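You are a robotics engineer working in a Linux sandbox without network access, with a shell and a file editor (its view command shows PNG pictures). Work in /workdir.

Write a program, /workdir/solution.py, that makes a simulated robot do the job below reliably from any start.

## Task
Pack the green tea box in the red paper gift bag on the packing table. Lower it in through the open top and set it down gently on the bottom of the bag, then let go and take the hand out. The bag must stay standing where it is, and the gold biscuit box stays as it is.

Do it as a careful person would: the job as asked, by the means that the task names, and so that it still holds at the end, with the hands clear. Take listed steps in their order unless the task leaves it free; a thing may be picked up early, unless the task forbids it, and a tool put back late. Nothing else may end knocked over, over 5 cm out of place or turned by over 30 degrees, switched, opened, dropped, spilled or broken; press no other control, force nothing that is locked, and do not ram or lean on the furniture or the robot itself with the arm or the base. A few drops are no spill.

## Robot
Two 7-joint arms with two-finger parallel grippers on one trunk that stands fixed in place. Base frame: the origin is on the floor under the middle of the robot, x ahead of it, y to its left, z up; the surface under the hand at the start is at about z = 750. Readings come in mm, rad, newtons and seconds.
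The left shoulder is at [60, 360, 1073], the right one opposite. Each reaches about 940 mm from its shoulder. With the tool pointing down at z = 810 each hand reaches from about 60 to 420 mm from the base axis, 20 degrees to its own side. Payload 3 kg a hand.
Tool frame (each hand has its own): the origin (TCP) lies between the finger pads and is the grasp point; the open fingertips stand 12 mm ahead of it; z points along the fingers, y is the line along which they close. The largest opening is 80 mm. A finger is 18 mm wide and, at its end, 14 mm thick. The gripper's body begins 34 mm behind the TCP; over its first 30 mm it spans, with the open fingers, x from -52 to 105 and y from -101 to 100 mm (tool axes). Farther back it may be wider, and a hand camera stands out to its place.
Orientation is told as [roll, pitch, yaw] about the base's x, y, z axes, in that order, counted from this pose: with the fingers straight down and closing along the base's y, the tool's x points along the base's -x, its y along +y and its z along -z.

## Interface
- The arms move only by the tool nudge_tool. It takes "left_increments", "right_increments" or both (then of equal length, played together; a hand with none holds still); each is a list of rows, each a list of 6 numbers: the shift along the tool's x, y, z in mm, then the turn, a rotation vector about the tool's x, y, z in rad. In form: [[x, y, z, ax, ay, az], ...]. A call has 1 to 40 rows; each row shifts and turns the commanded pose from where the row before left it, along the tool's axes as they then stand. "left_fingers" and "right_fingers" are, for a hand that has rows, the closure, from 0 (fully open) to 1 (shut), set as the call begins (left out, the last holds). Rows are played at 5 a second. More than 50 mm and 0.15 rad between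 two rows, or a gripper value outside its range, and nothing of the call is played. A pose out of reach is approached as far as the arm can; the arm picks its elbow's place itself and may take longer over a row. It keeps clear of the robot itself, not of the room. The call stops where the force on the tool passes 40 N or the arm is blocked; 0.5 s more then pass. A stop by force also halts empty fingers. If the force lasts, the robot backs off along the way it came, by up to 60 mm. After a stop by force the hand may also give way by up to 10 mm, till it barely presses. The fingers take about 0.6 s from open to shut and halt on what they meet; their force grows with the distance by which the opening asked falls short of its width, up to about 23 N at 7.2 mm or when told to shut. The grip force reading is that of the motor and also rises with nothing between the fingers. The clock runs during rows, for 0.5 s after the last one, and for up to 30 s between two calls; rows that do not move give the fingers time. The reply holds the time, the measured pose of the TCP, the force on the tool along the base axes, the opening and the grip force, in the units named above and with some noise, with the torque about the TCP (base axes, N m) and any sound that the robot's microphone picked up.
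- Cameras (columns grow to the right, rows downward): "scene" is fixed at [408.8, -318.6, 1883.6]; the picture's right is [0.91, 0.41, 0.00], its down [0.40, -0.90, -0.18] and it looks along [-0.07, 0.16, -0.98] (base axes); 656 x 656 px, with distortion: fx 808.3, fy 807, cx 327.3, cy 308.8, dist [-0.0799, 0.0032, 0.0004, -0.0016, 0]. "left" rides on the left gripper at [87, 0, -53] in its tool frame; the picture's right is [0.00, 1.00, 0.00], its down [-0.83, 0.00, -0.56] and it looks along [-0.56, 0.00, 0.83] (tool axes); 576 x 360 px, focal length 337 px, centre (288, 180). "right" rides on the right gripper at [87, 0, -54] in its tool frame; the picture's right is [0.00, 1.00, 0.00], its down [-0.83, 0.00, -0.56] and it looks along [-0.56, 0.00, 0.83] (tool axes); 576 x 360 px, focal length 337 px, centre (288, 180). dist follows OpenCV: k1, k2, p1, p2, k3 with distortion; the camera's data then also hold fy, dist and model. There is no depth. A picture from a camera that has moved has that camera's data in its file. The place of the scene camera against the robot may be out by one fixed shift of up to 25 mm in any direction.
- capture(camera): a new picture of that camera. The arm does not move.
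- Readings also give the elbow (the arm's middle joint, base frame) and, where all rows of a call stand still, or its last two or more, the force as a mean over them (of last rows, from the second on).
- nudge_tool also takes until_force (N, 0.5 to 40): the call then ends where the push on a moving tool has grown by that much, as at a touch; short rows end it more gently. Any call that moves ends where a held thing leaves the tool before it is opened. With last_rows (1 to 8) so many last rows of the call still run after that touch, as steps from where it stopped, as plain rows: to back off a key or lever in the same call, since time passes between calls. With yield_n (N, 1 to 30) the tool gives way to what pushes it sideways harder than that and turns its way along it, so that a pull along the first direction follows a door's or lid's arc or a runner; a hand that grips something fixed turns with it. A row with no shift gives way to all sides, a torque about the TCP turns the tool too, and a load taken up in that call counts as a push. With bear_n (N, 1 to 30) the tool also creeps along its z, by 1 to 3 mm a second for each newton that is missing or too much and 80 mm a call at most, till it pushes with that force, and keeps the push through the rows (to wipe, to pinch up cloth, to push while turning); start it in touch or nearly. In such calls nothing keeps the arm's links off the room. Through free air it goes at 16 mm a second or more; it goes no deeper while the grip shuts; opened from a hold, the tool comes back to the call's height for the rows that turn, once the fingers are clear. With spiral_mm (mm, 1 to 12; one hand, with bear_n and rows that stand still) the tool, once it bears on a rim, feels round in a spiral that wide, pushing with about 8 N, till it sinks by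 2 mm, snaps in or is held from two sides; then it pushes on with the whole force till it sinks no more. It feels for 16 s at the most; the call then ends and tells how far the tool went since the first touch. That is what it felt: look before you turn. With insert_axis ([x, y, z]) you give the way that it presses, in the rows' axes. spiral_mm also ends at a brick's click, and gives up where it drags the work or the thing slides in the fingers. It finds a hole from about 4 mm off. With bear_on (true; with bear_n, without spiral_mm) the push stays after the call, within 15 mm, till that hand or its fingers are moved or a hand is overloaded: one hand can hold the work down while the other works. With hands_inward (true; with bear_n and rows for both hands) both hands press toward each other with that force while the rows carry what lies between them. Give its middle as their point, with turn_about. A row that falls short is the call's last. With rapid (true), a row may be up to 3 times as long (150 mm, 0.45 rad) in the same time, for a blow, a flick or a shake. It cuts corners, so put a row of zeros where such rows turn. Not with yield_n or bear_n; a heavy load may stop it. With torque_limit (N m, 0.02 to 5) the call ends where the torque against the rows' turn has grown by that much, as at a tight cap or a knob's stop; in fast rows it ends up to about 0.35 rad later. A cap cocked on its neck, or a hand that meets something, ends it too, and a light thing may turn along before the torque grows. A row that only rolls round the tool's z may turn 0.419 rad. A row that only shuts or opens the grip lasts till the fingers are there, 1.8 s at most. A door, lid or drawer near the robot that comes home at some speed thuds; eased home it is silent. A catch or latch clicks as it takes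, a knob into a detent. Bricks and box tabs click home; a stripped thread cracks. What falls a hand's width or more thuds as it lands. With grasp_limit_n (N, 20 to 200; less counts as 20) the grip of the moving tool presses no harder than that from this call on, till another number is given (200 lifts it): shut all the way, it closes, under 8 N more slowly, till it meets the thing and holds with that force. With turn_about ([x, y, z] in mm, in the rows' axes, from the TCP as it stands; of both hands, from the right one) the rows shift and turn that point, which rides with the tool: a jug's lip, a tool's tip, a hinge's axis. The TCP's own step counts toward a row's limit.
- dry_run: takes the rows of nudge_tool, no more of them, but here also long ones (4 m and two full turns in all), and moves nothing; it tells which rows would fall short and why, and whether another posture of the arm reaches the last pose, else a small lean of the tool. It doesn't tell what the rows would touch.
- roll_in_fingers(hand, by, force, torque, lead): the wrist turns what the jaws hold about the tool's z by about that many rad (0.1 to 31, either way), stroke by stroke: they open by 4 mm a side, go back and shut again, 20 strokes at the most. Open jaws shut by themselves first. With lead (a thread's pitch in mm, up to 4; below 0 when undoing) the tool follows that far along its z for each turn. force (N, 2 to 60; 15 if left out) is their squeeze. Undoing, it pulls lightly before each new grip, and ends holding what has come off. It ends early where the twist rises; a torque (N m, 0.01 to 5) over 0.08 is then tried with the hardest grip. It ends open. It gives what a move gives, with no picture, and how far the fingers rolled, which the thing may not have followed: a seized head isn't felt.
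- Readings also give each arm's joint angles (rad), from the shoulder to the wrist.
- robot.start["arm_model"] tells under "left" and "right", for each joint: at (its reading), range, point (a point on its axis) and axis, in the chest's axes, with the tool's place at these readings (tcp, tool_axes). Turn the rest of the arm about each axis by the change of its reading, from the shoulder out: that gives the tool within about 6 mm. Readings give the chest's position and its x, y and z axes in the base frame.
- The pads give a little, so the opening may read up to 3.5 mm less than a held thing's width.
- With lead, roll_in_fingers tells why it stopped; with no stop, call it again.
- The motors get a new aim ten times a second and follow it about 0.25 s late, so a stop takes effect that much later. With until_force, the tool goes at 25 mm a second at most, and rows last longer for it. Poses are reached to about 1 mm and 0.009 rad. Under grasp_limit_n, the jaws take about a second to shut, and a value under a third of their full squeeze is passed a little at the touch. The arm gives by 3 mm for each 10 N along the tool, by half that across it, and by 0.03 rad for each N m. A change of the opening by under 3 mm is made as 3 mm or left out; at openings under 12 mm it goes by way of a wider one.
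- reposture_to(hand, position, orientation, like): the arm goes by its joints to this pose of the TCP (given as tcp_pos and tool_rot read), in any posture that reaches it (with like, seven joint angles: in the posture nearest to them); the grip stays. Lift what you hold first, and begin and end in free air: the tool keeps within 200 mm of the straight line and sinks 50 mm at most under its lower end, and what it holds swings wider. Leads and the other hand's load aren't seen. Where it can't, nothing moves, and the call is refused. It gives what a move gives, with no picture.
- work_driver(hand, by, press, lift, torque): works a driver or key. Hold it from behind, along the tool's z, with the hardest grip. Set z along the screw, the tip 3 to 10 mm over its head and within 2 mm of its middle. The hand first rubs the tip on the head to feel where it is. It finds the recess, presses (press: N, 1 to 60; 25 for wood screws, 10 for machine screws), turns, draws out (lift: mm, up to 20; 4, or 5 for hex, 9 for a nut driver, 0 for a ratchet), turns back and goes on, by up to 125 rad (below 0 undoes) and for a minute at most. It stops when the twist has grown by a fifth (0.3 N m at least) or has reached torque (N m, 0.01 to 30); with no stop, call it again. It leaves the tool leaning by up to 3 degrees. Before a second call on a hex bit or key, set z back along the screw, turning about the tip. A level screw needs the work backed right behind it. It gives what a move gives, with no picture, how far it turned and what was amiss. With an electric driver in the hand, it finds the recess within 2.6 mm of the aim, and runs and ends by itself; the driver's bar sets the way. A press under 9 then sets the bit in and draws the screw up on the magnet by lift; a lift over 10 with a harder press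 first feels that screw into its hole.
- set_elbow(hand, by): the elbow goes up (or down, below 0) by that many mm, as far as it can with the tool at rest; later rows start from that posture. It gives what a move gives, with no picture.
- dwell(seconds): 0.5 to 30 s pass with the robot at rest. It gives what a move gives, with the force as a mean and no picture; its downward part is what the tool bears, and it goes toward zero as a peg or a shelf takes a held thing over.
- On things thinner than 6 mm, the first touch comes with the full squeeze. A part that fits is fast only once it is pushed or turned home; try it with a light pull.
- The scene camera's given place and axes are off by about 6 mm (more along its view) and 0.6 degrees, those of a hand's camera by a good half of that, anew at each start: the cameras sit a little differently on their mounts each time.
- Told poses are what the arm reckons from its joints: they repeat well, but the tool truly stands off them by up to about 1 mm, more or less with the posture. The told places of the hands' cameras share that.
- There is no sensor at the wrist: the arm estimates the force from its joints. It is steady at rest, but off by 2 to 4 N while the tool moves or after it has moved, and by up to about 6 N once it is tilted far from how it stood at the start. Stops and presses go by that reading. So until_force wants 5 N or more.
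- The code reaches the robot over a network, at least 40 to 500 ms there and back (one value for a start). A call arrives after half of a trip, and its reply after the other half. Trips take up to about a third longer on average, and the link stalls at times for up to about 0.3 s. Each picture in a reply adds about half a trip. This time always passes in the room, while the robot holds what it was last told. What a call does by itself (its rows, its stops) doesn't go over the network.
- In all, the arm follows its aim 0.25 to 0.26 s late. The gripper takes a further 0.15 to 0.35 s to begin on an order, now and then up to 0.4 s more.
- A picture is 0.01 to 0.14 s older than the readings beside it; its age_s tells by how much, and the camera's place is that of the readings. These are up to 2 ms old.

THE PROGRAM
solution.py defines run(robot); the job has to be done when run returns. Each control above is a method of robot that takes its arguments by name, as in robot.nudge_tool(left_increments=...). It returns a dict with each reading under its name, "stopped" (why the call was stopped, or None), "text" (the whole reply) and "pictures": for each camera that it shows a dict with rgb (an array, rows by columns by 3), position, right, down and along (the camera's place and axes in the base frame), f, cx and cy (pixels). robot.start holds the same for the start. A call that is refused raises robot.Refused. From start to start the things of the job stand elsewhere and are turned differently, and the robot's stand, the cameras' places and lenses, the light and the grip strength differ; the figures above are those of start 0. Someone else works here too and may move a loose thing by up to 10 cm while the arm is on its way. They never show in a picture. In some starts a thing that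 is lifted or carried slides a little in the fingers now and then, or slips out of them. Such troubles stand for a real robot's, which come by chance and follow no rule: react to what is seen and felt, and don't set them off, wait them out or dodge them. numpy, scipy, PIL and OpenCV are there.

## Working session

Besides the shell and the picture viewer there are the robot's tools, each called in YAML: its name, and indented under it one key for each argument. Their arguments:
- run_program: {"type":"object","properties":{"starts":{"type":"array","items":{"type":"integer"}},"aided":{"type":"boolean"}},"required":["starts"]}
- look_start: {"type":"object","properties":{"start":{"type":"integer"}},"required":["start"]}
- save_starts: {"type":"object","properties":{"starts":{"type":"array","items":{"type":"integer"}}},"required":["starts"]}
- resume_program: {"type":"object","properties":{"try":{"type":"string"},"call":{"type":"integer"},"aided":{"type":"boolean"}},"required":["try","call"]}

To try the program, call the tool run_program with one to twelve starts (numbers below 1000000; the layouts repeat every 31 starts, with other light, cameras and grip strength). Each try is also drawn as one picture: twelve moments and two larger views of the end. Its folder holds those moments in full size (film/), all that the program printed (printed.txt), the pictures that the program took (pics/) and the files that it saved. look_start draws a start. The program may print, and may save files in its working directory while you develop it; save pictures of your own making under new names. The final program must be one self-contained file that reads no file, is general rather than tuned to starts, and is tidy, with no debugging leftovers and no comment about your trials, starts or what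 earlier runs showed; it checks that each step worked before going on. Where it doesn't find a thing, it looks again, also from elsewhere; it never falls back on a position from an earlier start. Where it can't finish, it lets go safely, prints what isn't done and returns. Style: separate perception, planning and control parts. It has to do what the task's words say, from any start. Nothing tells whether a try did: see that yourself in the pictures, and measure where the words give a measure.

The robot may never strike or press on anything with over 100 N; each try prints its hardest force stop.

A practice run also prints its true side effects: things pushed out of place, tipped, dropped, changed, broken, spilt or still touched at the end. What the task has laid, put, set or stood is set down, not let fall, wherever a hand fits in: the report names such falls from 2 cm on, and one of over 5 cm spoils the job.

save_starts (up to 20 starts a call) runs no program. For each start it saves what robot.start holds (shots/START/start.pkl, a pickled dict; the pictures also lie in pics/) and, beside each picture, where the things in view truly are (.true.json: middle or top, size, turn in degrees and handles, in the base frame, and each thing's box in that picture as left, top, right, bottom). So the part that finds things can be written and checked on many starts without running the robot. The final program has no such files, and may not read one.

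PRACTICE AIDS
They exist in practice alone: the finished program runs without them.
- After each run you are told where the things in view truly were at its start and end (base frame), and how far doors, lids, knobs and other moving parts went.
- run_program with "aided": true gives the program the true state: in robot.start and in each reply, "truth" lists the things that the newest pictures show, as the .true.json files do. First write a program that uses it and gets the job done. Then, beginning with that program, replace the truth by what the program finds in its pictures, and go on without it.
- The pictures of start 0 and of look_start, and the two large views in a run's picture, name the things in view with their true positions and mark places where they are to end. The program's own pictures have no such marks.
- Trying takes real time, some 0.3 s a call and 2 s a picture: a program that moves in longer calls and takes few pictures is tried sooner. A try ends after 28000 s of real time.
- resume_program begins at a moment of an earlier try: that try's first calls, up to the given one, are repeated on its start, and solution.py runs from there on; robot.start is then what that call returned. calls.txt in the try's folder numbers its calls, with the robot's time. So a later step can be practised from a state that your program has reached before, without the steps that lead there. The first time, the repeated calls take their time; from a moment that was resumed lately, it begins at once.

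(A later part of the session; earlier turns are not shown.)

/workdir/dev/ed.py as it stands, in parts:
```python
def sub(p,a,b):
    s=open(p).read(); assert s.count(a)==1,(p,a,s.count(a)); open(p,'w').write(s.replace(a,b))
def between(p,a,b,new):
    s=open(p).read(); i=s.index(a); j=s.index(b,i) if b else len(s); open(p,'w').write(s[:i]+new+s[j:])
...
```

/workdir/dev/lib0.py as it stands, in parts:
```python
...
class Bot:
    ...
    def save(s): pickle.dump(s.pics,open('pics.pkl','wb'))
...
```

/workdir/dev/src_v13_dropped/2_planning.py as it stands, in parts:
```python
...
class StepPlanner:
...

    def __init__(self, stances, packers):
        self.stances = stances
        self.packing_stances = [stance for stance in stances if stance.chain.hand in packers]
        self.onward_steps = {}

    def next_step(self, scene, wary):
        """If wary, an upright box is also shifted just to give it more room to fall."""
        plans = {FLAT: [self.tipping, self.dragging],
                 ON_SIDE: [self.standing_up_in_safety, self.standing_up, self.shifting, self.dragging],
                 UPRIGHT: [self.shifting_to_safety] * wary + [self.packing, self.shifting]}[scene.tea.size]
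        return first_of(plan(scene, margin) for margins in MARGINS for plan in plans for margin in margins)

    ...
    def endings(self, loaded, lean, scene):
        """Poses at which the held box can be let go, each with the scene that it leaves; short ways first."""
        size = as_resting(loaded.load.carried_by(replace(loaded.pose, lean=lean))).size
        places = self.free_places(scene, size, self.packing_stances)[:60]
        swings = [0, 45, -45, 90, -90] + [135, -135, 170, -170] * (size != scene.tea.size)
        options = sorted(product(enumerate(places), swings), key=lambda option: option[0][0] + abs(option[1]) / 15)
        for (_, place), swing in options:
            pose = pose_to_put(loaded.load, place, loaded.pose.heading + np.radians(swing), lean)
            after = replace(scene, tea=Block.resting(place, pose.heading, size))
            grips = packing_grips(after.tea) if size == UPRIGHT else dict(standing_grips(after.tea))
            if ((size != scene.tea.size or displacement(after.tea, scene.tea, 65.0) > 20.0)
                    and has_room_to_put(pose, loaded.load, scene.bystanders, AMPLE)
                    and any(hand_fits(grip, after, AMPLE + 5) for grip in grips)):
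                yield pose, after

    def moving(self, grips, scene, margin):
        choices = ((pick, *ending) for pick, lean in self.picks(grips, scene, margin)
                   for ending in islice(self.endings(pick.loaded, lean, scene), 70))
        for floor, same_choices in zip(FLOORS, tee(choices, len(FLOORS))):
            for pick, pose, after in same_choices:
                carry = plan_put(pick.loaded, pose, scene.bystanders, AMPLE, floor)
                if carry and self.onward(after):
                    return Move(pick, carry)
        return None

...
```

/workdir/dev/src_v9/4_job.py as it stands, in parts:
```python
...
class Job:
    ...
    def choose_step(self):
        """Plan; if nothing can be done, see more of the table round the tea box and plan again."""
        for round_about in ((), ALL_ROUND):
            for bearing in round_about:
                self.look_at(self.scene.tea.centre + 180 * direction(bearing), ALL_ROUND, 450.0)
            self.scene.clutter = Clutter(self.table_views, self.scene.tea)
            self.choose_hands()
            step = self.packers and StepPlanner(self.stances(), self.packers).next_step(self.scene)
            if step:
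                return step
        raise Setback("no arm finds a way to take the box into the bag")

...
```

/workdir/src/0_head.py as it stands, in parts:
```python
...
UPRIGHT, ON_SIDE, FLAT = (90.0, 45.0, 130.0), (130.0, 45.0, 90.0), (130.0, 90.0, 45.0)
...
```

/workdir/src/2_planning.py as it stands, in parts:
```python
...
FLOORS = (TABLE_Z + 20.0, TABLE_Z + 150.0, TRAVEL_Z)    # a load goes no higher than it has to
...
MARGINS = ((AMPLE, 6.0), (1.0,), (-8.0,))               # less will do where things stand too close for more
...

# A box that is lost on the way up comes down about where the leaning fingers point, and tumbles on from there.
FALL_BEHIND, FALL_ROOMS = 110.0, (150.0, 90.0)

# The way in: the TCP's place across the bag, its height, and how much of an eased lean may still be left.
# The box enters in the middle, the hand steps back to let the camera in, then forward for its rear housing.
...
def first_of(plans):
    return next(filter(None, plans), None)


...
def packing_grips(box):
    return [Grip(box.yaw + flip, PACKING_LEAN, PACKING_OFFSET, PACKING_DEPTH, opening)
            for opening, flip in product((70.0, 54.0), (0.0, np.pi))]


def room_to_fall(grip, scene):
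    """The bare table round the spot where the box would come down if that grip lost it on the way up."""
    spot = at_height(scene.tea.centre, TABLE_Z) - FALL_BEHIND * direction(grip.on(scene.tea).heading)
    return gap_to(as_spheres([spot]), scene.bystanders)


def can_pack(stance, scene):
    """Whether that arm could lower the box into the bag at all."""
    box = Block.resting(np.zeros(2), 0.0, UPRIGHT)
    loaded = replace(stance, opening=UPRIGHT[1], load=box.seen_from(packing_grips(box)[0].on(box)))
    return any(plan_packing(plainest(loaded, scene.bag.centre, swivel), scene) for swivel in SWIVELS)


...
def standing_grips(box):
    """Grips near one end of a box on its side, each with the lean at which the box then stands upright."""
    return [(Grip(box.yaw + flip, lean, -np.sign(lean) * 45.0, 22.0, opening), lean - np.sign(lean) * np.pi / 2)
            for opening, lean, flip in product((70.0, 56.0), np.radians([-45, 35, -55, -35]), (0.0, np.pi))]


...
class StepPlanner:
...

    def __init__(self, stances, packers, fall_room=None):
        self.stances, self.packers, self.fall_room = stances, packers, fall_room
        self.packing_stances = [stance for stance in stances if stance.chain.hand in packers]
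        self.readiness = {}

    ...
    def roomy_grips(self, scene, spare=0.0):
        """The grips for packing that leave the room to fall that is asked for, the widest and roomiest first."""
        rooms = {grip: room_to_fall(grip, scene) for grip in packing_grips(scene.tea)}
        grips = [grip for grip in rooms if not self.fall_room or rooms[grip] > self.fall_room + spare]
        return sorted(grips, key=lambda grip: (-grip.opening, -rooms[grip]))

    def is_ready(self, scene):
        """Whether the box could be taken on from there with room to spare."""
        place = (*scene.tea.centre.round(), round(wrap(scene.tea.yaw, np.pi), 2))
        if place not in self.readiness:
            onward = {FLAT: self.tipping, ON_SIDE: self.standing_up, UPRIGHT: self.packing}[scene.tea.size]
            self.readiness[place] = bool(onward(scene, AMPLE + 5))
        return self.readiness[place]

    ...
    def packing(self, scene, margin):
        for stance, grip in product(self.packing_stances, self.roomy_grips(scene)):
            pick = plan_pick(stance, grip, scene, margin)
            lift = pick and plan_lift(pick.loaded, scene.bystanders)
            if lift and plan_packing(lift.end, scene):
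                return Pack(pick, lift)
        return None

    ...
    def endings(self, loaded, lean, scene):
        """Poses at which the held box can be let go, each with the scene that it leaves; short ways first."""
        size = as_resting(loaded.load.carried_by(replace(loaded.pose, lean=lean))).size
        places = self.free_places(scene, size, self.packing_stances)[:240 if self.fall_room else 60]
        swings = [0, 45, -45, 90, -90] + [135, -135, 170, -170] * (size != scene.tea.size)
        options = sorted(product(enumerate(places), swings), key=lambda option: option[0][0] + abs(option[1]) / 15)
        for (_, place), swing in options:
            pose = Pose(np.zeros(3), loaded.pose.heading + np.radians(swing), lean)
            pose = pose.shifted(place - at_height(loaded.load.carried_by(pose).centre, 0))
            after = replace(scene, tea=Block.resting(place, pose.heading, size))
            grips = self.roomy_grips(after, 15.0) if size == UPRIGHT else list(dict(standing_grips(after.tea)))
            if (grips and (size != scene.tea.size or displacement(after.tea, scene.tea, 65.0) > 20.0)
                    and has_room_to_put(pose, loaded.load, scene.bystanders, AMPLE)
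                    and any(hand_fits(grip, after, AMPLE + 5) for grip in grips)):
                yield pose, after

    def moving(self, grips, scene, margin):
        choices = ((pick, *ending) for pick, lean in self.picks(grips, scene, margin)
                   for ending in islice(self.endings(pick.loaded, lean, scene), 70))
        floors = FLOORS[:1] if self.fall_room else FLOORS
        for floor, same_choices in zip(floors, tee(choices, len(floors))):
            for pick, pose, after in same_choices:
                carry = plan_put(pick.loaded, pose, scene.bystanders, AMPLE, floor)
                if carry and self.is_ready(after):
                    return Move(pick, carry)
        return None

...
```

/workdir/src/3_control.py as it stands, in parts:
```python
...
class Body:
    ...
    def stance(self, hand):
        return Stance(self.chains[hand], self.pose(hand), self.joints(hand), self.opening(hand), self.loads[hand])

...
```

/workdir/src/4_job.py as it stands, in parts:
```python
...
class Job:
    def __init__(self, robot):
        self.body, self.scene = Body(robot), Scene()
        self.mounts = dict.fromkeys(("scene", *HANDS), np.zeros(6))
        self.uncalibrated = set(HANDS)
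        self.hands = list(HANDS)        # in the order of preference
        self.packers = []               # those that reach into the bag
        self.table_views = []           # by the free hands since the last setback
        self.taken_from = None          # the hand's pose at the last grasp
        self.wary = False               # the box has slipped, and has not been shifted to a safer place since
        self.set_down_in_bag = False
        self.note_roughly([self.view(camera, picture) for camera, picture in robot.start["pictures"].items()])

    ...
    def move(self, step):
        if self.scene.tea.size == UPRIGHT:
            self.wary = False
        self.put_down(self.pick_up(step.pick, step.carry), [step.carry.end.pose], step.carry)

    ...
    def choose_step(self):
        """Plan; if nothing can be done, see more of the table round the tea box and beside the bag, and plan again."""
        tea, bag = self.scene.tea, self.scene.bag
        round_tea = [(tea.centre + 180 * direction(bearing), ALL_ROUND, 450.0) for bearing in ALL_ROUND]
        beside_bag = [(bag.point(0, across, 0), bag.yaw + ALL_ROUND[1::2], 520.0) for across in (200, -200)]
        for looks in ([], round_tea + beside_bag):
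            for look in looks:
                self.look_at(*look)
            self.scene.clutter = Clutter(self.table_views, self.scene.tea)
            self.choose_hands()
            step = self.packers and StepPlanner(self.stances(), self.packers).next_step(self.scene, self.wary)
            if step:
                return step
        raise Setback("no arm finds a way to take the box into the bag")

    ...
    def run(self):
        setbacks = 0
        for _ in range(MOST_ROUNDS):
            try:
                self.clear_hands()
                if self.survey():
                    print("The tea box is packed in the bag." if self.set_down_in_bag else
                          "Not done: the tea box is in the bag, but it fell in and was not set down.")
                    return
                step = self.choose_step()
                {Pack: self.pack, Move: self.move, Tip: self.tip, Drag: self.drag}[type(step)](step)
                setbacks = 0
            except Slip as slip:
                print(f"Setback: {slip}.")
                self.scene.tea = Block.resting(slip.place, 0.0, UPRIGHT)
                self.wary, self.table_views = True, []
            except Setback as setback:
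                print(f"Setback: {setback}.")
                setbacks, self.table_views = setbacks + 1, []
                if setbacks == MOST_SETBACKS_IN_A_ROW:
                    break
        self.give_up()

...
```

View /workdir/start0/pics/000_scene.png

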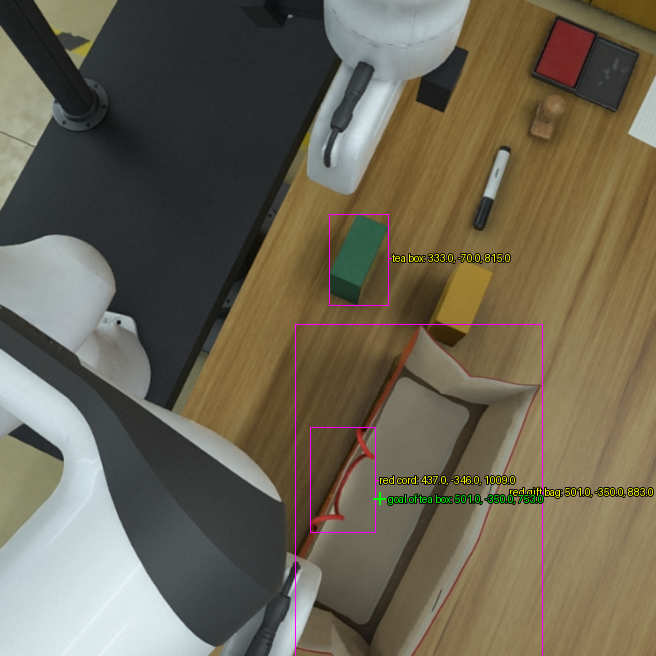

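```bash
cd /workdir; python3 - <<'E'
from PIL import Image
ims=[Image.open(f'shots/{s}/pics/000_scene.png').convert('RGB').resize((400,400)) for s in range(1,21)]
W=Image.new('RGB',(2000,1600))
for i,m in enumerate(ims): W.paste(m,(400*(i%5),400*(i//5)))
W.save('dev/m.png')
E
ls runs/053_start182/film; cat runs/053_start182/printed.txt; cat dev/tail_drop.py dev/tail_slip.py; cat dev/sheet.py
```

```text
00_0s.png
01_30s.png
02_54s.png
03_77s.png
04_106s.png
05_133s.png
06_173s.png
07_218s.png
08_278s.png
09_347s.png
10_412s.png
11_482s.png
Setback: the box slipped out of the fingers.
Setback: the box slipped out of the fingers.
Setback: the tea box has moved.
Setback: the tea box has moved.
Setback: the tea box has moved.
Setback: the tea box has moved.
Setback: the tea box has moved.
Setback: the tea box has moved.
Not done: the tea box is not packed in the bag.


# ---------------- development tail ----------------
import pickle as _pickle, time as _time
np.set_printoptions(suppress=True, linewidth=200, precision=1)
_PICS = []
import builtins as _bi
_LOG = open("log.txt", "w")
def print(*a):
    _bi.print(*a, file=_LOG, flush=True)
    if not str(a[0]).startswith(" "): _bi.print(*a)
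def _truth(reply):
    t = reply.get("truth")
    if not t: return ""
    out = []
    for x in (t["things"] if isinstance(t, dict) else t):
        if x["name"] == "tea box": out.append(f"tea {x.get('centre')} y{x.get('yaw')} t{x.get('tilt')}")
        if x["name"] == "red gift bag": out.append(f"bag {np.mean(x['corners'], axis=0) if 'corners' in x else x.get('centre')} top {x.get('top_z')}")
    return " TRUE " + "; ".join(out)
_nudge = Body.nudge
def nudge(self, hand, rows, **o):
    try: return _nudge(self, hand, rows, **o)
    finally:
        r = self.readings; p = self.pose(hand)
        print(f"  t{r['time']:.0f} {hand[0]} {len(rows)}r {p.point} hd{np.degrees(wrap(p.heading)):.0f} ln{np.degrees(p.lean):.0f} w{r[hand+'_gripper_width']} F{r[hand+'_wrist_force']} q{np.round(r[hand+'_joint angles'],2).tolist()}", (r['stopped'] or '')[:110], ('TEXT ' + ' | '.join(l for l in r['text'].split('\n') if not l.startswith(('left_', 'right_', 'chest', 'time')))[:400]) if any(k in r['text'] for k in ('short', 'reach', 'sound', 'heard', 'thud', 'block')) else '')
Body.nudge = nudge
def picture(self, camera):
    r = self.robot.capture(camera=camera); p = dict(r["pictures"][camera])
    print(f"  pic{len(_PICS)} {camera}{_truth(r)}")
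    _PICS.append(dict(p, cam=camera, state={k: v for k, v in self.readings.items() if k not in ('pictures', 'text', 'truth')}, truth=r.get("truth")))
    return p
Body.picture = picture
def _log(name, show):
    f = globals()[name]
    def g(*a, **k):
        r = f(*a, **k); print(f"    {name}:", show(r, *a)); return r
    globals()[name] = g
_b = lambda b: f"{b.centre} y{np.degrees(wrap(b.yaw, np.pi)):.1f}"
_log("fit_rim", lambda r, *a: f"{_b(r.bag)} m{r.match:.2f} len{r.length:.0f} ends{r.ends:.0f}")
_log("sight_box", lambda r, v, c, s: r and f"{'tea' if len(s) > 1 else 'gold'} {_b(r.block)} m{r.match:.2f} {r.whole}")
_log("sight_held_box", lambda r, v, t, e: r and f"d{r.centre - e.centre} swing{np.degrees(turn_vector(r.axes @ e.axes.T)[1]):.1f}")
_log("fit_mount", lambda r, *a: r if r is None else r[:3])
_log("plan_giving_way", lambda r, *a: r and r.end.pose.point)
_refit = refit_box
def refit_box(v, c, g, *a):
    r = _refit(v, c, g, *a)
    if a: print(f"    refit: {_b(r.block)} m{r.match:.2f}")
    return r
_hover = Job.hover_over_bag
def hover(self, hand):
    p = plan_packing(self.body.stance(hand), self.scene)
    if p: print(f"    entry side {p.entry.side} tw{np.degrees(p.entry.twist):.0f} ease{np.degrees(p.entry.ease):.0f} rim{p.rim_gap:.1f} q{np.round(p.descent.end.joints, 2).tolist()}")
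    return _hover(self, hand)
Job.hover_over_bag = hover
_choose = Job.choose_step
def choose(self):
    st = _choose(self)
    if isinstance(st, (Tip, Drag)): print(f"{type(st).__name__} {st.stroke.hand[0]} gap{gap_to(st.stroke.spheres, self.scene.bystanders):.0f} ln{np.degrees(st.stroke.end.pose.lean):.0f} {_b(self.scene.tea)} to {_b(st.after)}")
    else:
        g = st.pick.grip
        print(f"{type(st).__name__} h{self.scene.tea.size[2]:.0f} {st.pick.approach.hand[0]} ln{np.degrees(g.lean):.0f} o{g.offset:.0f} w{g.opening:.0f} gap{gap_to(st.pick.descent.spheres, self.scene.bystanders):.0f}" + (f" to {st.carry.end.pose.point[:2]}" if isinstance(st, Move) else ""))
    return st
Job.choose_step = choose
_assume = Body.assume
def assume(self, st):
    h = st.chain.hand; q = self.joints(h); _assume(self, st)
    if np.abs(st.joints - q).max() > 0.1: print(f"  reposture {h} {np.round(q, 2).tolist()} -> {np.round(self.joints(h), 2).tolist()} asked {np.round(st.joints, 2).tolist()} t{self.readings['time']}")
Body.assume = assume
def run(robot):
    try: Job(robot).run()
    finally: _pickle.dump(_PICS, open("pics.pkl", "wb"))
_pack = Job.pack
_DROPPED = []
def pack(self, step):
    if _DROPPED: return _pack(self, step)
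    _DROPPED.append(1)
    body, hand = self.body, self.pick_up(step.pick, step.lift)
    body.move(hand, step.lift.waypoints[:1], GENTLE_PACE)
    body.move(hand, step.lift.waypoints[1:])
    rng = np.random.default_rng(int(abs(body.pose(hand).point).sum() * 100) + SEED)
    here = body.pose(hand)
    for _ in range(200):
        shift = rng.uniform(0, 0.7) * at_height(self.scene.bag.centre - here.point, 0) + rng.normal(0, 30, 3) * [1, 1, 0]
        pose = replace(here.shifted(shift), roll=rng.choice([-1, 1]) * rng.uniform(0.55, 0.8), heading=here.heading + rng.uniform(-0.8, 0.8))
        centre = at_height(body.loads[hand].carried_by(pose).centre, 800)
        if self.scene.bag.block.distance(centre) < 50 or (self.scene.gold and self.scene.gold.distance(centre) < 50): continue
        m = follow(body.stance(hand), [pose])
        if m and m.keeps_clear(self.scene.bystanders, 10): break
    else: print("nodrop"); return self.put_down(hand, self.taken_from)
    self.travel(m)
    body.set_fingers(hand, 80.0); body.move(hand, [here]); print("DROPPED")
    raise Slip(pose.point)
Job.pack = pack
SEED = 1


# ---------------- development tail ----------------
import pickle as _pickle, time as _time
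np.set_printoptions(suppress=True, linewidth=200, precision=1)
_PICS = []
import builtins as _bi
_LOG = open("log.txt", "w")
def print(*a):
    _bi.print(*a, file=_LOG, flush=True)
    if not str(a[0]).startswith(" "): _bi.print(*a)
def _truth(reply):
    t = reply.get("truth")
    if not t: return ""
    out = []
    for x in (t["things"] if isinstance(t, dict) else t):
        if x["name"] == "tea box": out.append(f"tea {x.get('centre')} y{x.get('yaw')} t{x.get('tilt')}")
        if x["name"] == "red gift bag": out.append(f"bag {np.mean(x['corners'], axis=0) if 'corners' in x else x.get('centre')} top {x.get('top_z')}")
    return " TRUE " + "; ".join(out)
_nudge = Body.nudge
def nudge(self, hand, rows, **o):
    try: return _nudge(self, hand, rows, **o)
    finally:
        r = self.readings; p = self.pose(hand)
        print(f"  t{r['time']:.0f} {hand[0]} {len(rows)}r {p.point} hd{np.degrees(wrap(p.heading)):.0f} ln{np.degrees(p.lean):.0f} w{r[hand+'_gripper_width']} F{r[hand+'_wrist_force']} q{np.round(r[hand+'_joint angles'],2).tolist()}", (r['stopped'] or '')[:110], ('TEXT ' + r['text'][:300].replace('\n', ' | ')) if any(k in r['text'] for k in ('short', 'reach', 'sound', 'heard', 'thud', 'block')) else '')
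Body.nudge = nudge
def picture(self, camera):
    r = self.robot.capture(camera=camera); p = dict(r["pictures"][camera])
    print(f"  pic{len(_PICS)} {camera}{_truth(r)}")
    _PICS.append(dict(p, cam=camera, state={k: v for k, v in self.readings.items() if k not in ('pictures', 'text', 'truth')}, truth=r.get("truth")))
    return p
Body.picture = picture
def _log(name, show):
    f = globals()[name]
    def g(*a, **k):
        r = f(*a, **k); print(f"    {name}:", show(r, *a)); return r
    globals()[name] = g
_b = lambda b: f"{b.centre} y{np.degrees(wrap(b.yaw, np.pi)):.1f}"
_log("fit_rim", lambda r, *a: f"{_b(r.bag)} m{r.match:.2f} len{r.length:.0f} ends{r.ends:.0f}")
_log("sight_box", lambda r, v, c, s: r and f"{'tea' if len(s) > 1 else 'gold'} {_b(r.block)} m{r.match:.2f} {r.whole}")
_log("sight_held_box", lambda r, v, t, e: r and f"d{r.centre - e.centre} swing{np.degrees(turn_vector(r.axes @ e.axes.T)[1]):.1f}")
_log("fit_mount", lambda r, *a: r if r is None else r[:3])
_log("plan_giving_way", lambda r, *a: r and r.end.pose.point)
_refit = refit_box
def refit_box(v, c, g, *a):
    r = _refit(v, c, g, *a)
    if a: print(f"    refit: {_b(r.block)} m{r.match:.2f}")
    return r
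_pack = Job.pack
def pack(self, hand):
    p = plan_packing(self.body.stance(hand), self.scene)
    if p: print(f"    entry side {p.entry.side} tw{np.degrees(p.entry.twist):.0f} ease{np.degrees(p.entry.ease):.0f} rim{p.rim_gap:.1f} q{np.round(p.descent.end.joints, 2).tolist()}")
    return _pack(self, hand)
Job.pack = pack
def run(robot):
    try: Job(robot).run()
    finally: _pickle.dump(_PICS, open("pics.pkl", "wb"))

def _tea(r):
    t = r.get("truth"); t = t["things"] if isinstance(t, dict) else t
    return next((x for x in t or [] if x["name"] == "tea box"), None)
def run(robot):
    job = Job(robot); body = job.body
    job.measure_bag()
    for k in range(5):
        job.measure_boxes()
        if job.scene.tea.size != UPRIGHT: break
        st = body.stance(job.hands[0]); hand = st.chain.hand
        lean, off, depth = GRIP
        pick = next(filter(None, (plan_pick(st, Grip(job.scene.tea.yaw + f, np.radians(lean), off, depth, 66.0), job.scene, 1.0) for f in (0, np.pi))), None)
        if not pick: print("nopick"); break
        job.make_room(pick.approach, pick.descent, pick.lift)
        body.set_fingers(hand, 66.0); body.move(hand, pick.approach.waypoints + pick.descent.waypoints)
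        job.view(hand)
        body.take(hand, job.scene.tea.seen_from(body.tool(hand)))
        p0 = body.pose(hand); out = [f"F{body.readings[hand+'_grip_force']}"]
        try:
            for z in [*range(0, 60, 20), *range(60, 331, 45), 250, 150, 50, 10]:
                body.move(hand, [p0.shifted(z * UP)]); t = _tea(body.readings)
                d = np.array(t["centre"]) - body.pose(hand).point
                out.append(f"{z}:u{d @ direction(p0.heading):.0f},h{d[2]:.0f},t{t['tilt']}")
            body.touch_down(hand)
        except Setback as s: out.append(str(s))
        print("L", " ".join(out))
        body.set_fingers(hand, 66.0); body.move(hand, [body.pose(hand).backed(80)])
GRIP = (0, 0, 27)
import sys,glob,json,numpy as np,cv2
from PIL import Image
fs=[f for f in sorted(glob.glob(sys.argv[1]+'/pics/*.png')) if 'scene' not in f and '/000_' not in f]
a,b=int(sys.argv[2]),int(sys.argv[3]); cols=int(sys.argv[4]) if len(sys.argv)>4 else 4
w=1600//cols; h=w*360//576; T=[]
for f in fs[a:b]:
    im=cv2.resize(np.array(Image.open(f).convert('RGB')),(w,h),interpolation=cv2.INTER_AREA); cv2.putText(im,f.split('/')[-1][:5],(3,14),0,0.5,(255,255,0),1); T.append(im)
while len(T)%cols: T.append(np.zeros_like(T[0]))
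Image.fromarray(np.vstack([np.hstack(T[i:i+cols]) for i in range(0,len(T),cols)])).save(sys.argv[5] if len(sys.argv)>5 else 'dev/m.png'); print(len(fs))
```

View /workdir/dev/m.png

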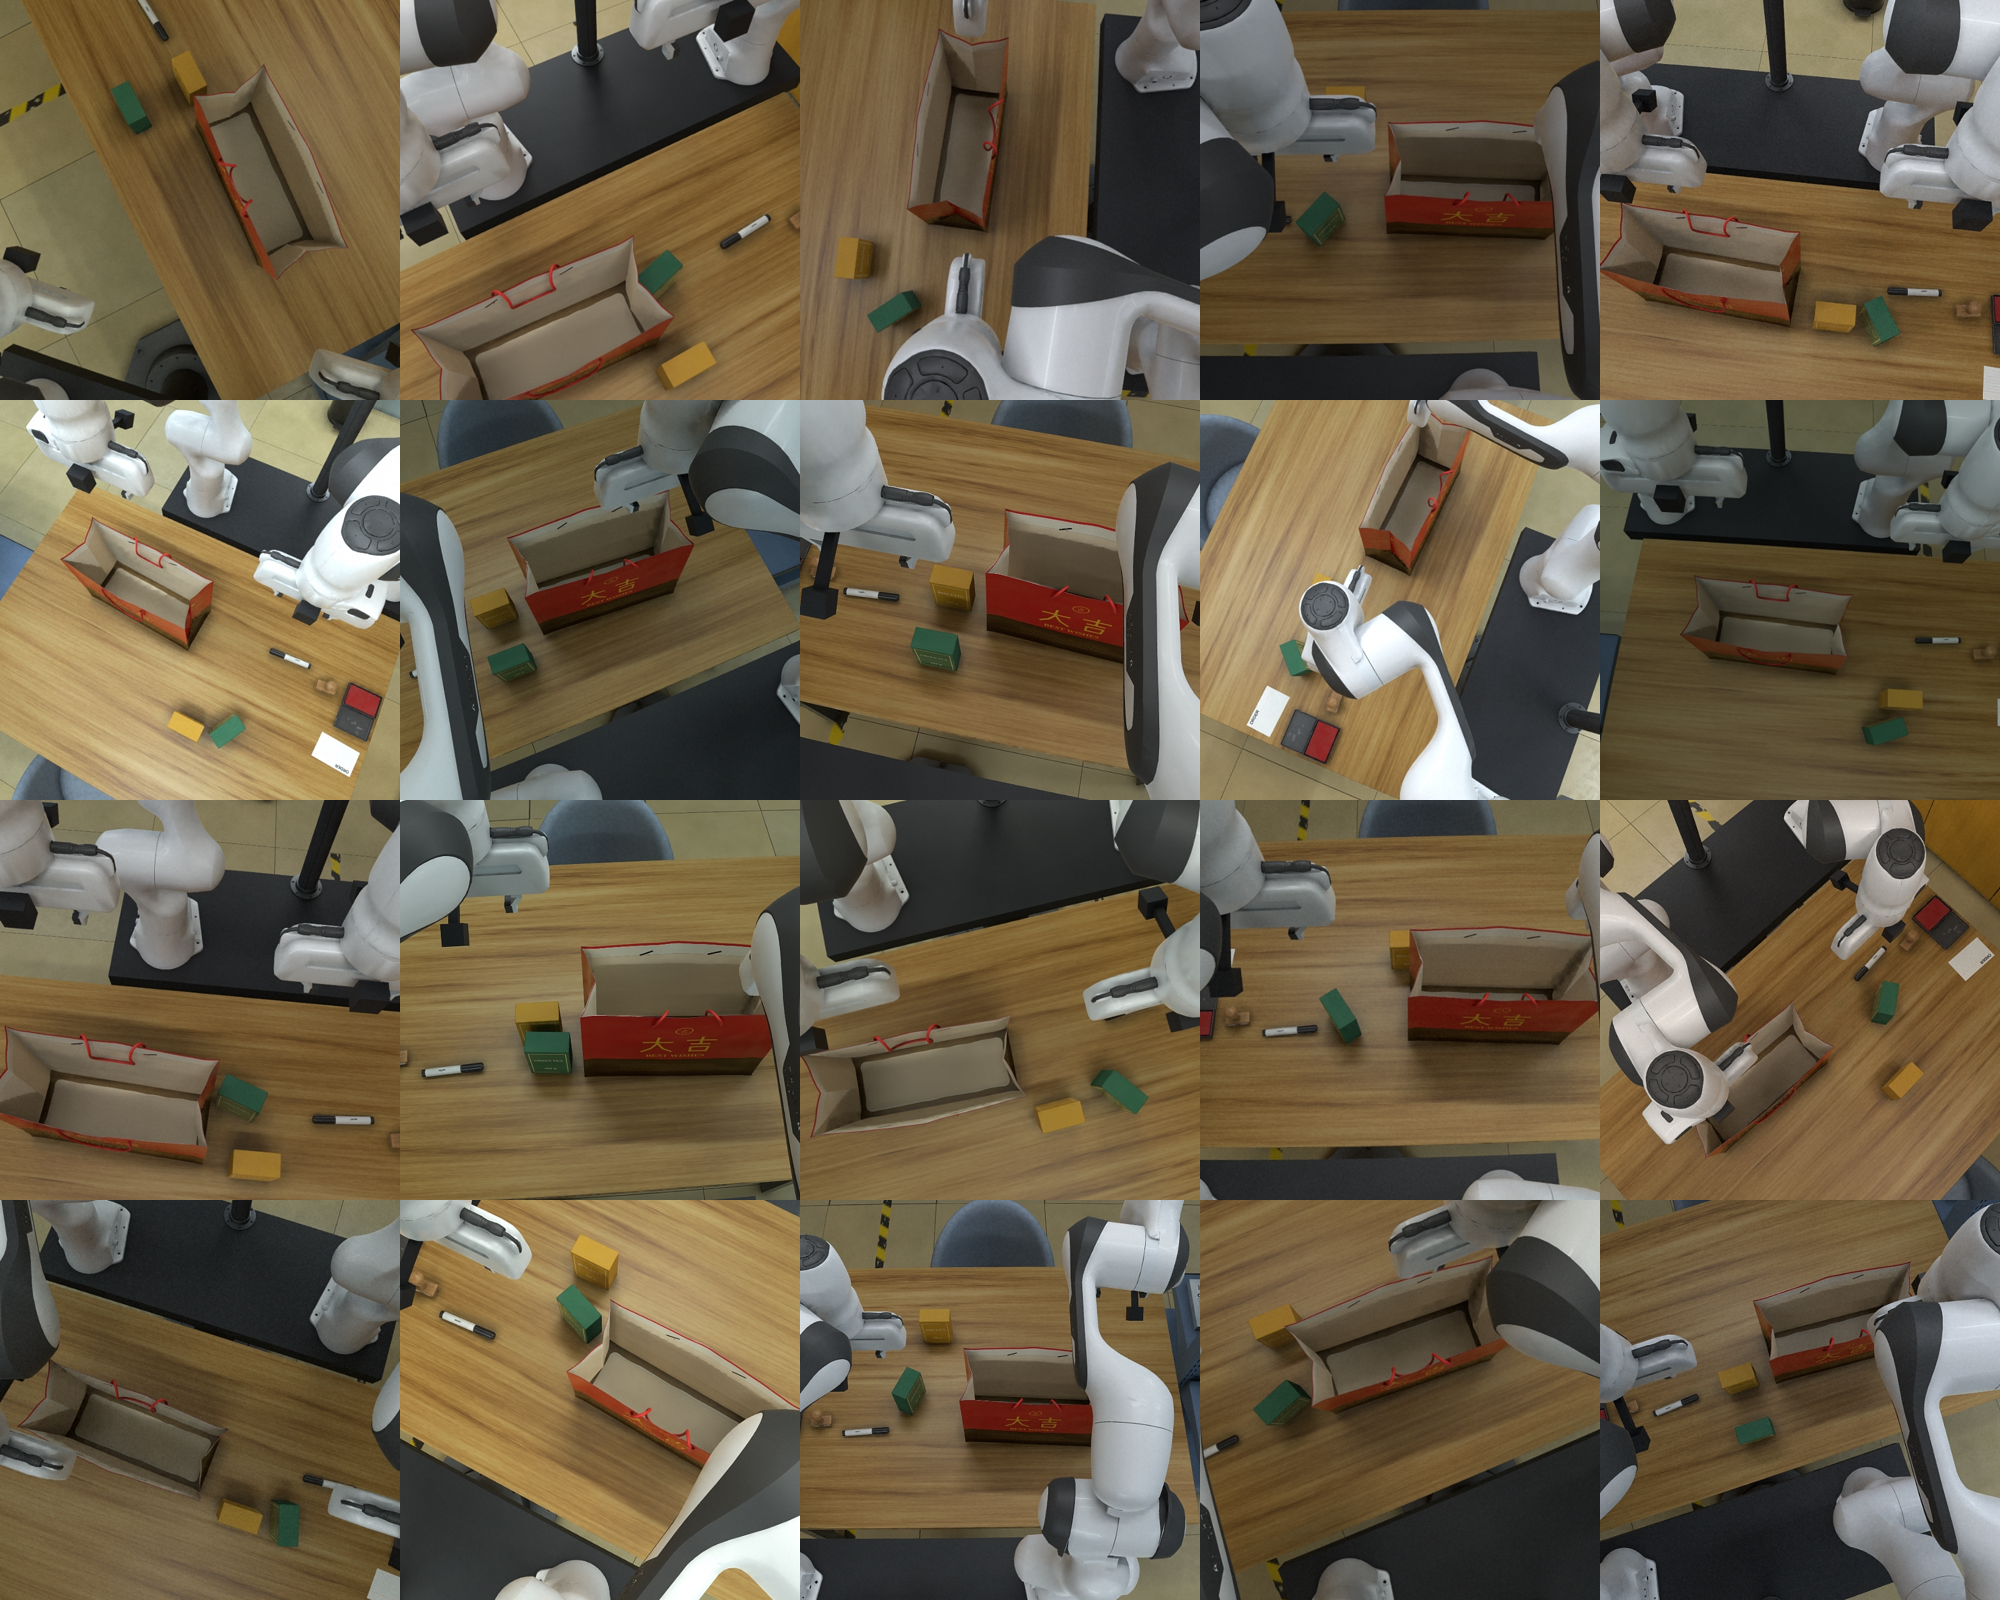

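View /workdir/runs/053_start182/film.png

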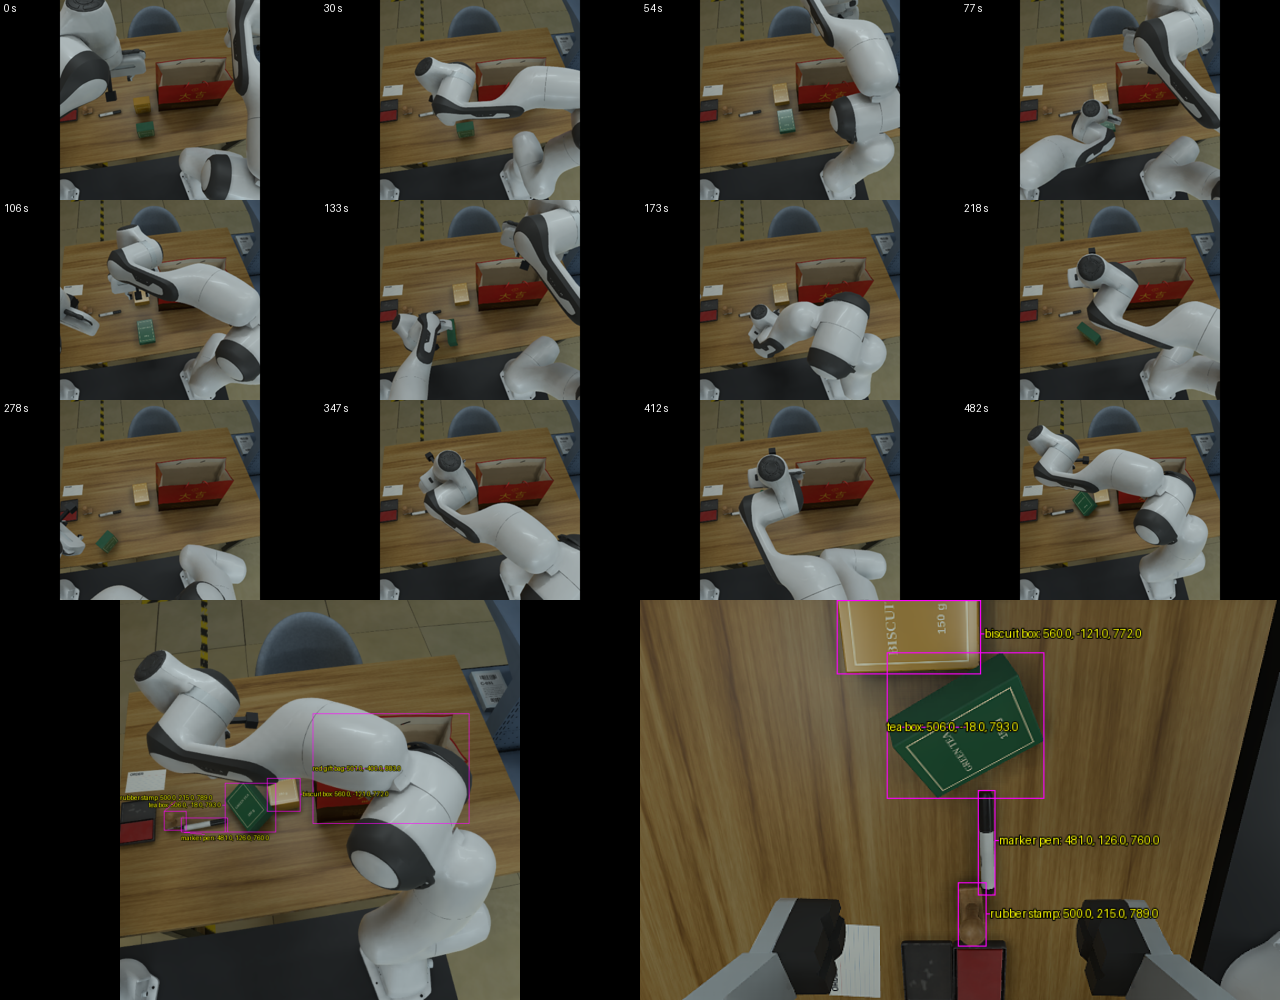

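```bash
cd /workdir; cat > /tmp/e1.py <<'E'
import sys; sys.path.insert(0,'dev')
from ed import *
sub(P,'''# A box that is lost on the way up comes down about where the leaning fingers point, and tumbles on from there.
FALL_BEHIND, FALL_ROOMS = 110.0, (150.0, 90.0)

''','')
between(P,'def room_to_fall','def can_pack','')
between(P,'    def __init__(self, stances, packers, fall_room=None):','    def is_ready','''    def __init__(self, stances, packers):
        self.stances = stances
        self.packing_stances = [stance for stance in stances if stance.chain.hand in packers]
        self.readiness = {}

    def next_step(self, scene):
        plans = {FLAT: (self.tipping, self.dragging), ON_SIDE: (self.standing_up, self.shifting, self.dragging),
                 UPRIGHT: (self.packing, self.shifting)}[scene.tea.size]
        return first_of(plan(scene, margin) for margins in MARGINS for plan in plans for margin in margins)

''')
sub(P,'product(self.packing_stances, self.roomy_grips(scene))','product(self.packing_stances, packing_grips(scene.tea))')
sub(P,'[:240 if self.fall_room else 60]','[:60]')
sub(P,'''            grips = self.roomy_grips(after, 15.0) if size == UPRIGHT else list(dict(standing_grips(after.tea)))
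            if (grips and (size''','''            grips = packing_grips(after.tea) if size == UPRIGHT else dict(standing_grips(after.tea))
            if ((size''')
sub(P,'''        floors = FLOORS[:1] if self.fall_room else FLOORS
        for floor, same_choices in zip(floors, tee(choices, len(floors))):''','''        for floor, same_choices in zip(FLOORS, tee(choices, len(FLOORS))):''')
sub(J,'''        self.wary = False               # the box has slipped, and has not been shifted to a safer place since
''','')
sub(J,'''        if self.scene.tea.size == UPRIGHT:
            self.wary = False
''','')
sub(J,'next_step(self.scene, self.wary)','next_step(self.scene)')
sub(J,'self.wary, self.table_views = True, []','self.table_views = []')
E
python3 /tmp/e1.py && grep -n "fall\|wary" src/*.py; sed -n '/def run(self)/,/def give_up/p' src/4_job.py; cp -r src dev/src_v14a; cat dev/fake.py; cat dev/risk.py
```

```text
    def run(self):
        setbacks = 0
        for _ in range(MOST_ROUNDS):
            try:
                self.clear_hands()
                if self.survey():
                    print("The tea box is packed in the bag." if self.set_down_in_bag else
                          "Not done: the tea box is in the bag, but it fell in and was not set down.")
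                    return
                step = self.choose_step()
                {Pack: self.pack, Move: self.move, Tip: self.tip, Drag: self.drag}[type(step)](step)
                setbacks = 0
            except Slip as slip:
                print(f"Setback: {slip}.")
                self.scene.tea = Block.resting(slip.place, 0.0, UPRIGHT)
                self.table_views = []
            except Setback as setback:
                print(f"Setback: {setback}.")
                setbacks, self.table_views = setbacks + 1, []
                if setbacks == MOST_SETBACKS_IN_A_ROW:
                    break
        self.give_up()

    def give_up(self):
"""Kinematic stand-in for the robot: perception replaced by truth."""
import sys,pickle,json,time,os; sys.path.insert(0,'dev')
import sol
from sol import *
from t_start import truth
np.set_printoptions(suppress=True,linewidth=200,precision=0)
def layout(i):
    f=f'dev/lay_{i}.pkl'
    if not os.path.exists(f):
        d=pickle.load(open(f'shots/{i}/start.pkl','rb')); tea,bc,by=truth(i); S=[]
        for c in ('scene','left','right'):
            v=View(d['pictures'][c],c!='scene',np.zeros(6)); S.append(sight_box(v,v.gold,(UPRIGHT,)))
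        gold=best_box(S,0.4)
        known={2:(650,-203),3:(738,230),4:(730,-70),5:(559,230),6:(784,-70),7:(528,330),8:(547,-20),9:(650,-55),10:(650,400),11:(584,-120),12:(539,-70)}
        if i in known: gold=Block.resting(known[i],np.pi/2,UPRIGHT)
        if direction(by+np.pi/2)@bc<0: by+=np.pi
        d=dict(d,pictures={})
        pickle.dump((d,bc,by,tea['centre'],np.radians(tea['yaw']),gold.centre,gold.yaw),open(f,'wb'))
    d,bc,by,tc,ty,gc,gy=pickle.load(open(f,'rb'))
    return d,Scene(Bag(at_height(bc,RIM_Z),by),Block.resting(tc,ty,UPRIGHT),Block.resting(gc,gy,UPRIGHT))
for _i in range(40): layout(_i)
class World: pass
W=World()
class FakeView:
    def __init__(s,*a): s.green='g'; s.gold='o'
    def mounted(s,m): return s
class FakeClutter(Clutter):
    def __init__(s,views,tea):
        g=level_grid(s.CELL,TABLE_Z); p=g.reshape(-1,3); q=(p-W.origin)@W.axes; s.corner,s.rooms=g[0,0,:2],[]
        for lv in s.LEVELS[:-1]-TABLE_Z:
            bare=(q[:,0]>-300)&(q[:,0]<520)&(q[:,1]<790)&(q[:,1]>-490)&(np.linalg.norm(p-tea.centre,axis=1)<480)
            for b in W.others:
                if b.size[2]+15>lv: bare&=b.distance(p+UP)>6
            bare&=(W.bag.block.distance(p+UP)>5)&(W.gold.distance(p+UP)>15)
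            bare|=tea.distance(p)<20
            s.rooms.append(s.CELL*cv2.distanceTransform(bare.reshape(g.shape[:2]).astype(np.uint8),cv2.DIST_L2,5))
sol.View=FakeView; sol.Clutter=FakeClutter; sol.fit_mount=lambda *a:np.zeros(6)
sol.guess_bag=lambda v:(1.0,W.bag); sol.fit_rim=lambda *a:RimFit(W.bag,1,1000,200)
sol.sight_box=lambda v,c,s:Sighting(W.tea if c=='g' else W.gold,1.0,True)
sol.sight_gold=lambda v:Sighting(W.gold,1.0,True)
sol.refit_box=lambda *a:Sighting(W.tea,1.0,True); sol.sight_held_box=lambda v,t,e:e
class Robot:
    class Refused(Exception): pass
    def __init__(s,d):
        s.start=dict(d,pictures={'scene':{1:1}}); s.r=dict(d); s.b=Body(s); s.held=None; s.rows=0; s.heldrows=0
    def capture(s,camera): return {'pictures':{camera:{1:1}}}
    def reposture_to(s,hand,like,position,orientation):
        OUT.append(f"rep{np.abs(np.array(like)-s.r[hand+'_joint angles']).max():.1f}"); s.r=dict(s.r,stopped=None); s.r[hand+'_joint angles']=like; return s.r
    def nudge_tool(s,**k):
        h='left' if 'left_increments' in k else 'right'; s.b.readings=s.r; T=s.b.tool(h); q=s.b.joints(h); ch=copy(s.b.chains[h]); ch.low=ch.low-0.1; ch.high=ch.high+0.1
        r=dict(s.r,stopped=None)
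        if h+'_fingers' in k:
            w=80*(1-k[h+'_fingers'])
            if w<1: w=44; s.held=(h,W.tea.seen_from(T))
            elif s.held and s.held[0]==h: W.tea=as_resting(s.held[1].carried_by(T)); s.held=None
            r[h+'_gripper_width']=w
        for row in k[h+'_increments']:
            N=Frame(T.point+T.axes@row[:3],T.axes@turn_matrix(row[3:])); q2=ch.track(q,N)
            if q2 is None or np.any((q2<ch.low)|(q2>ch.high)): print('   short'); break
            T,q=N,q2; s.rows+=1
            if s.held and s.held[0]==h:
                z=s.held[1].carried_by(T).corners[:,2].min()
                if z<TABLE_Z+1 and k.get('until_force'): r['stopped']='touch'; break
        if k.get('until_force')==TOUCH_FORCE and not s.held: r['stopped']='touch'
        r[h+'_tcp_pos']=T.point; r[h+'_tool_rot']=Rotation.from_matrix(T.axes@TOOL_AT_ZERO).as_euler('xyz'); r[h+'_joint angles']=q
        s.r=r; return r
def show(b): return f"{b.centre[:2]} y{np.degrees(wrap(b.yaw,np.pi)):.0f} h{b.size[2]:.0f}"
class J(Job):
    def choose_step(s):
        t=time.time(); st=super().choose_step(); t=time.time()-t
        if isinstance(st,(Tip,Drag)): OUT.append(f"{type(st).__name__} {st.stroke.hand[0]} g{gap_to(st.stroke.spheres,s.scene.bystanders):.0f} {t:.0f}s"+(f" ln{np.degrees(st.stroke.end.pose.lean):.0f} {show(st.after)}" if isinstance(st,Drag) else ''))
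        else:
            g=st.pick.grip; o=f"{type(st).__name__} {st.pick.approach.hand[0]} ln{np.degrees(g.lean):.0f} o{g.offset:.0f} w{g.opening:.0f} g{gap_to(st.pick.descent.spheres,s.scene.bystanders):.0f} {t:.0f}s"
            OUT.append(o)
        return st
    def tip(s,st): super().tip(st); W.tea=st.after
    def drag(s,st): super().drag(st); W.tea=st.after
    def travel(s,m,*then,pace=None):
        if m.start.load and pace: OUT.append(f"(up{max(x.load.carried_by(x.pose).corners[:,2].min() for x in m.stances)-750:.0f} d{flat_distance(m.start.pose.point,m.end.pose.point):.0f})")
        super().travel(m,*then,pace=pace)
OUT=[]; sol.MOST_SETBACKS_IN_A_ROW=int(os.environ.get("SB",2))
def run_case(i,seed=None,size=None):
    d,sc=layout(i%31); d=dict(layout(i)[0]); W.bag,W.tea,W.gold=sc.bag,sc.tea,sc.gold
    W.axes=yaw_matrix(np.round((sc.bag.yaw+np.pi/2)/(np.pi/4))*np.pi/4); W.origin=at_height(sc.bag.centre,TABLE_Z)-(50 if i%31 in (8,24) else 0)*W.axes[:,0]
    W.others=[Block.resting(W.origin+W.axes@[x,y,0],azimuth(W.axes[:,0])+a,sz) for x,y,a,sz in ((5,615,0,(45,45,78)),(-30,485,1.5,(140,16,16)),(30,730,0,(140,110,20)),(170,715,0,(80,130,2)))]
    if seed is not None:
        rng=np.random.default_rng(seed*100+i)
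        while True:
            base=sc.tea.centre+(size!=UPRIGHT)*max(rng.uniform(-0.7,0.9),0)*(sc.bag.point(0,-60,0)-sc.tea.centre)
            r=rng.uniform(20,100 if size==UPRIGHT else 160); t=Block.resting(base+r*direction(rng.uniform(0,7)),rng.uniform(0,7),size)
            if gap_to(edge_spheres(t),[W.bag.block,W.gold,*W.others])>0 and -300<((t.corners-W.origin)@W.axes)[:,0].min(): W.tea=t; break
    OUT.clear(); first=show(W.tea); sol.print=lambda *a:OUT.append(str(a[0])); t=time.time()
    J(Robot(d)).run()
    print(f"{i:2d} {first}:",' | '.join(OUT).replace('The tea box is packed in the bag.','OK'),f'{time.time()-t:.0f}s',flush=True)
if __name__=='__main__':
    a=sys.argv[1:]; ids=[int(x) for x in a[0].split(',')] if ',' in a[0] else range(*map(int,a[0].split('-')))
    for i in ids:
        run_case(i,*((int(a[1]),{'u':UPRIGHT,'s':ON_SIDE,'f':FLAT}[a[2]]) if len(a)>1 else ()))
import sys; sys.path.insert(0,'dev')
import fake, sol
from fake import *
# (flat distance travelled, along, across, yaw)
FALLS=[(0,-7,108,90),(0,-2,-107,71),(0,-106,4,0),(0,-115,-1,0),(0,-108,4,0),(0,-67,98,-38),(0,-116,64,0),(0,-127,74,-32),(0,-131,-4,0),(74,-103,-24,5),(0,-145,156,-8),(126,-47,136,-83),(32,-74,128,-51),(113,-112,-114,43),(44,-81,143,-56),(113,-117,1,0),(106,-166,-42,-5),(165,0,150,70),(0,-129,97,0),(0,-10,100,90),(190,-110,10,0)]
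def risk(poses):
    d=np.array([flat_distance(p.point,poses[0].point) for p in poses]); hit=np.zeros(5)
    for gone,al,ac,yaw in FALLS:
        p=poses[int(np.argmin(np.abs(d-gone)))]; a,c=direction(p.heading),direction(p.heading+np.pi/2)
        for s in (1,-1):
            B=[Block.resting(p.point+al/2*a,p.heading,ON_SIDE),Block.resting(p.point+al*a+s*ac/2*c,p.heading,FLAT if abs(ac)>30 else ON_SIDE),Block.resting(p.point+al*a+s*ac*c,p.heading+s*np.radians(yaw),FLAT if abs(ac)>30 else ON_SIDE)]
            def ov(o,m): return min(gap_to(edge_spheres(o),B),gap_to(np.vstack([edge_spheres(b) for b in B]),[o]))<m
            q=(B[-1].centre-W.origin)@W.axes; edge=min(q[0]+300,520-q[0],q[1]+490,790-q[1])
            hit+=[ov(W.gold,5),ov(W.others[1],0) or ov(W.others[0],0),ov(W.bag.block,-10),W.bag.block.distance(B[0].centre)<25,np.interp(edge,(-30,40),(1,0))]
    return hit/len(FALLS)/2
WEIGHT=np.array([0.7,0.5,0.03,0.5,0.5])
def step_risk(st,scene):
    pk=plan_packing(st.lift.end,scene); return risk([st.lift.end.pose]+[x.pose for x in pk.carry.stances])
if __name__=='__main__':
    TOT=[]; ch=J.choose_step
    def choose(s):
        st=ch(s)
        if isinstance(st,Pack):
            r=step_risk(st,s.scene); q=(s.scene.tea.centre-W.origin)@W.axes; TOT.append(r)
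            OUT.append(f"at {q[:2]} hd{np.degrees(wrap(st.lift.end.pose.heading-azimuth(W.axes[:,0]))):.0f} {(r*100).round()} R{100*r@WEIGHT:.0f}")
        return st
    J.choose_step=choose
    for i in (range(*map(int,sys.argv[1].split('-'))) if len(sys.argv)>1 else range(31)): run_case(i)
    m=np.mean(TOT,axis=0); print((m*100).round(),round(100*m@WEIGHT))
```

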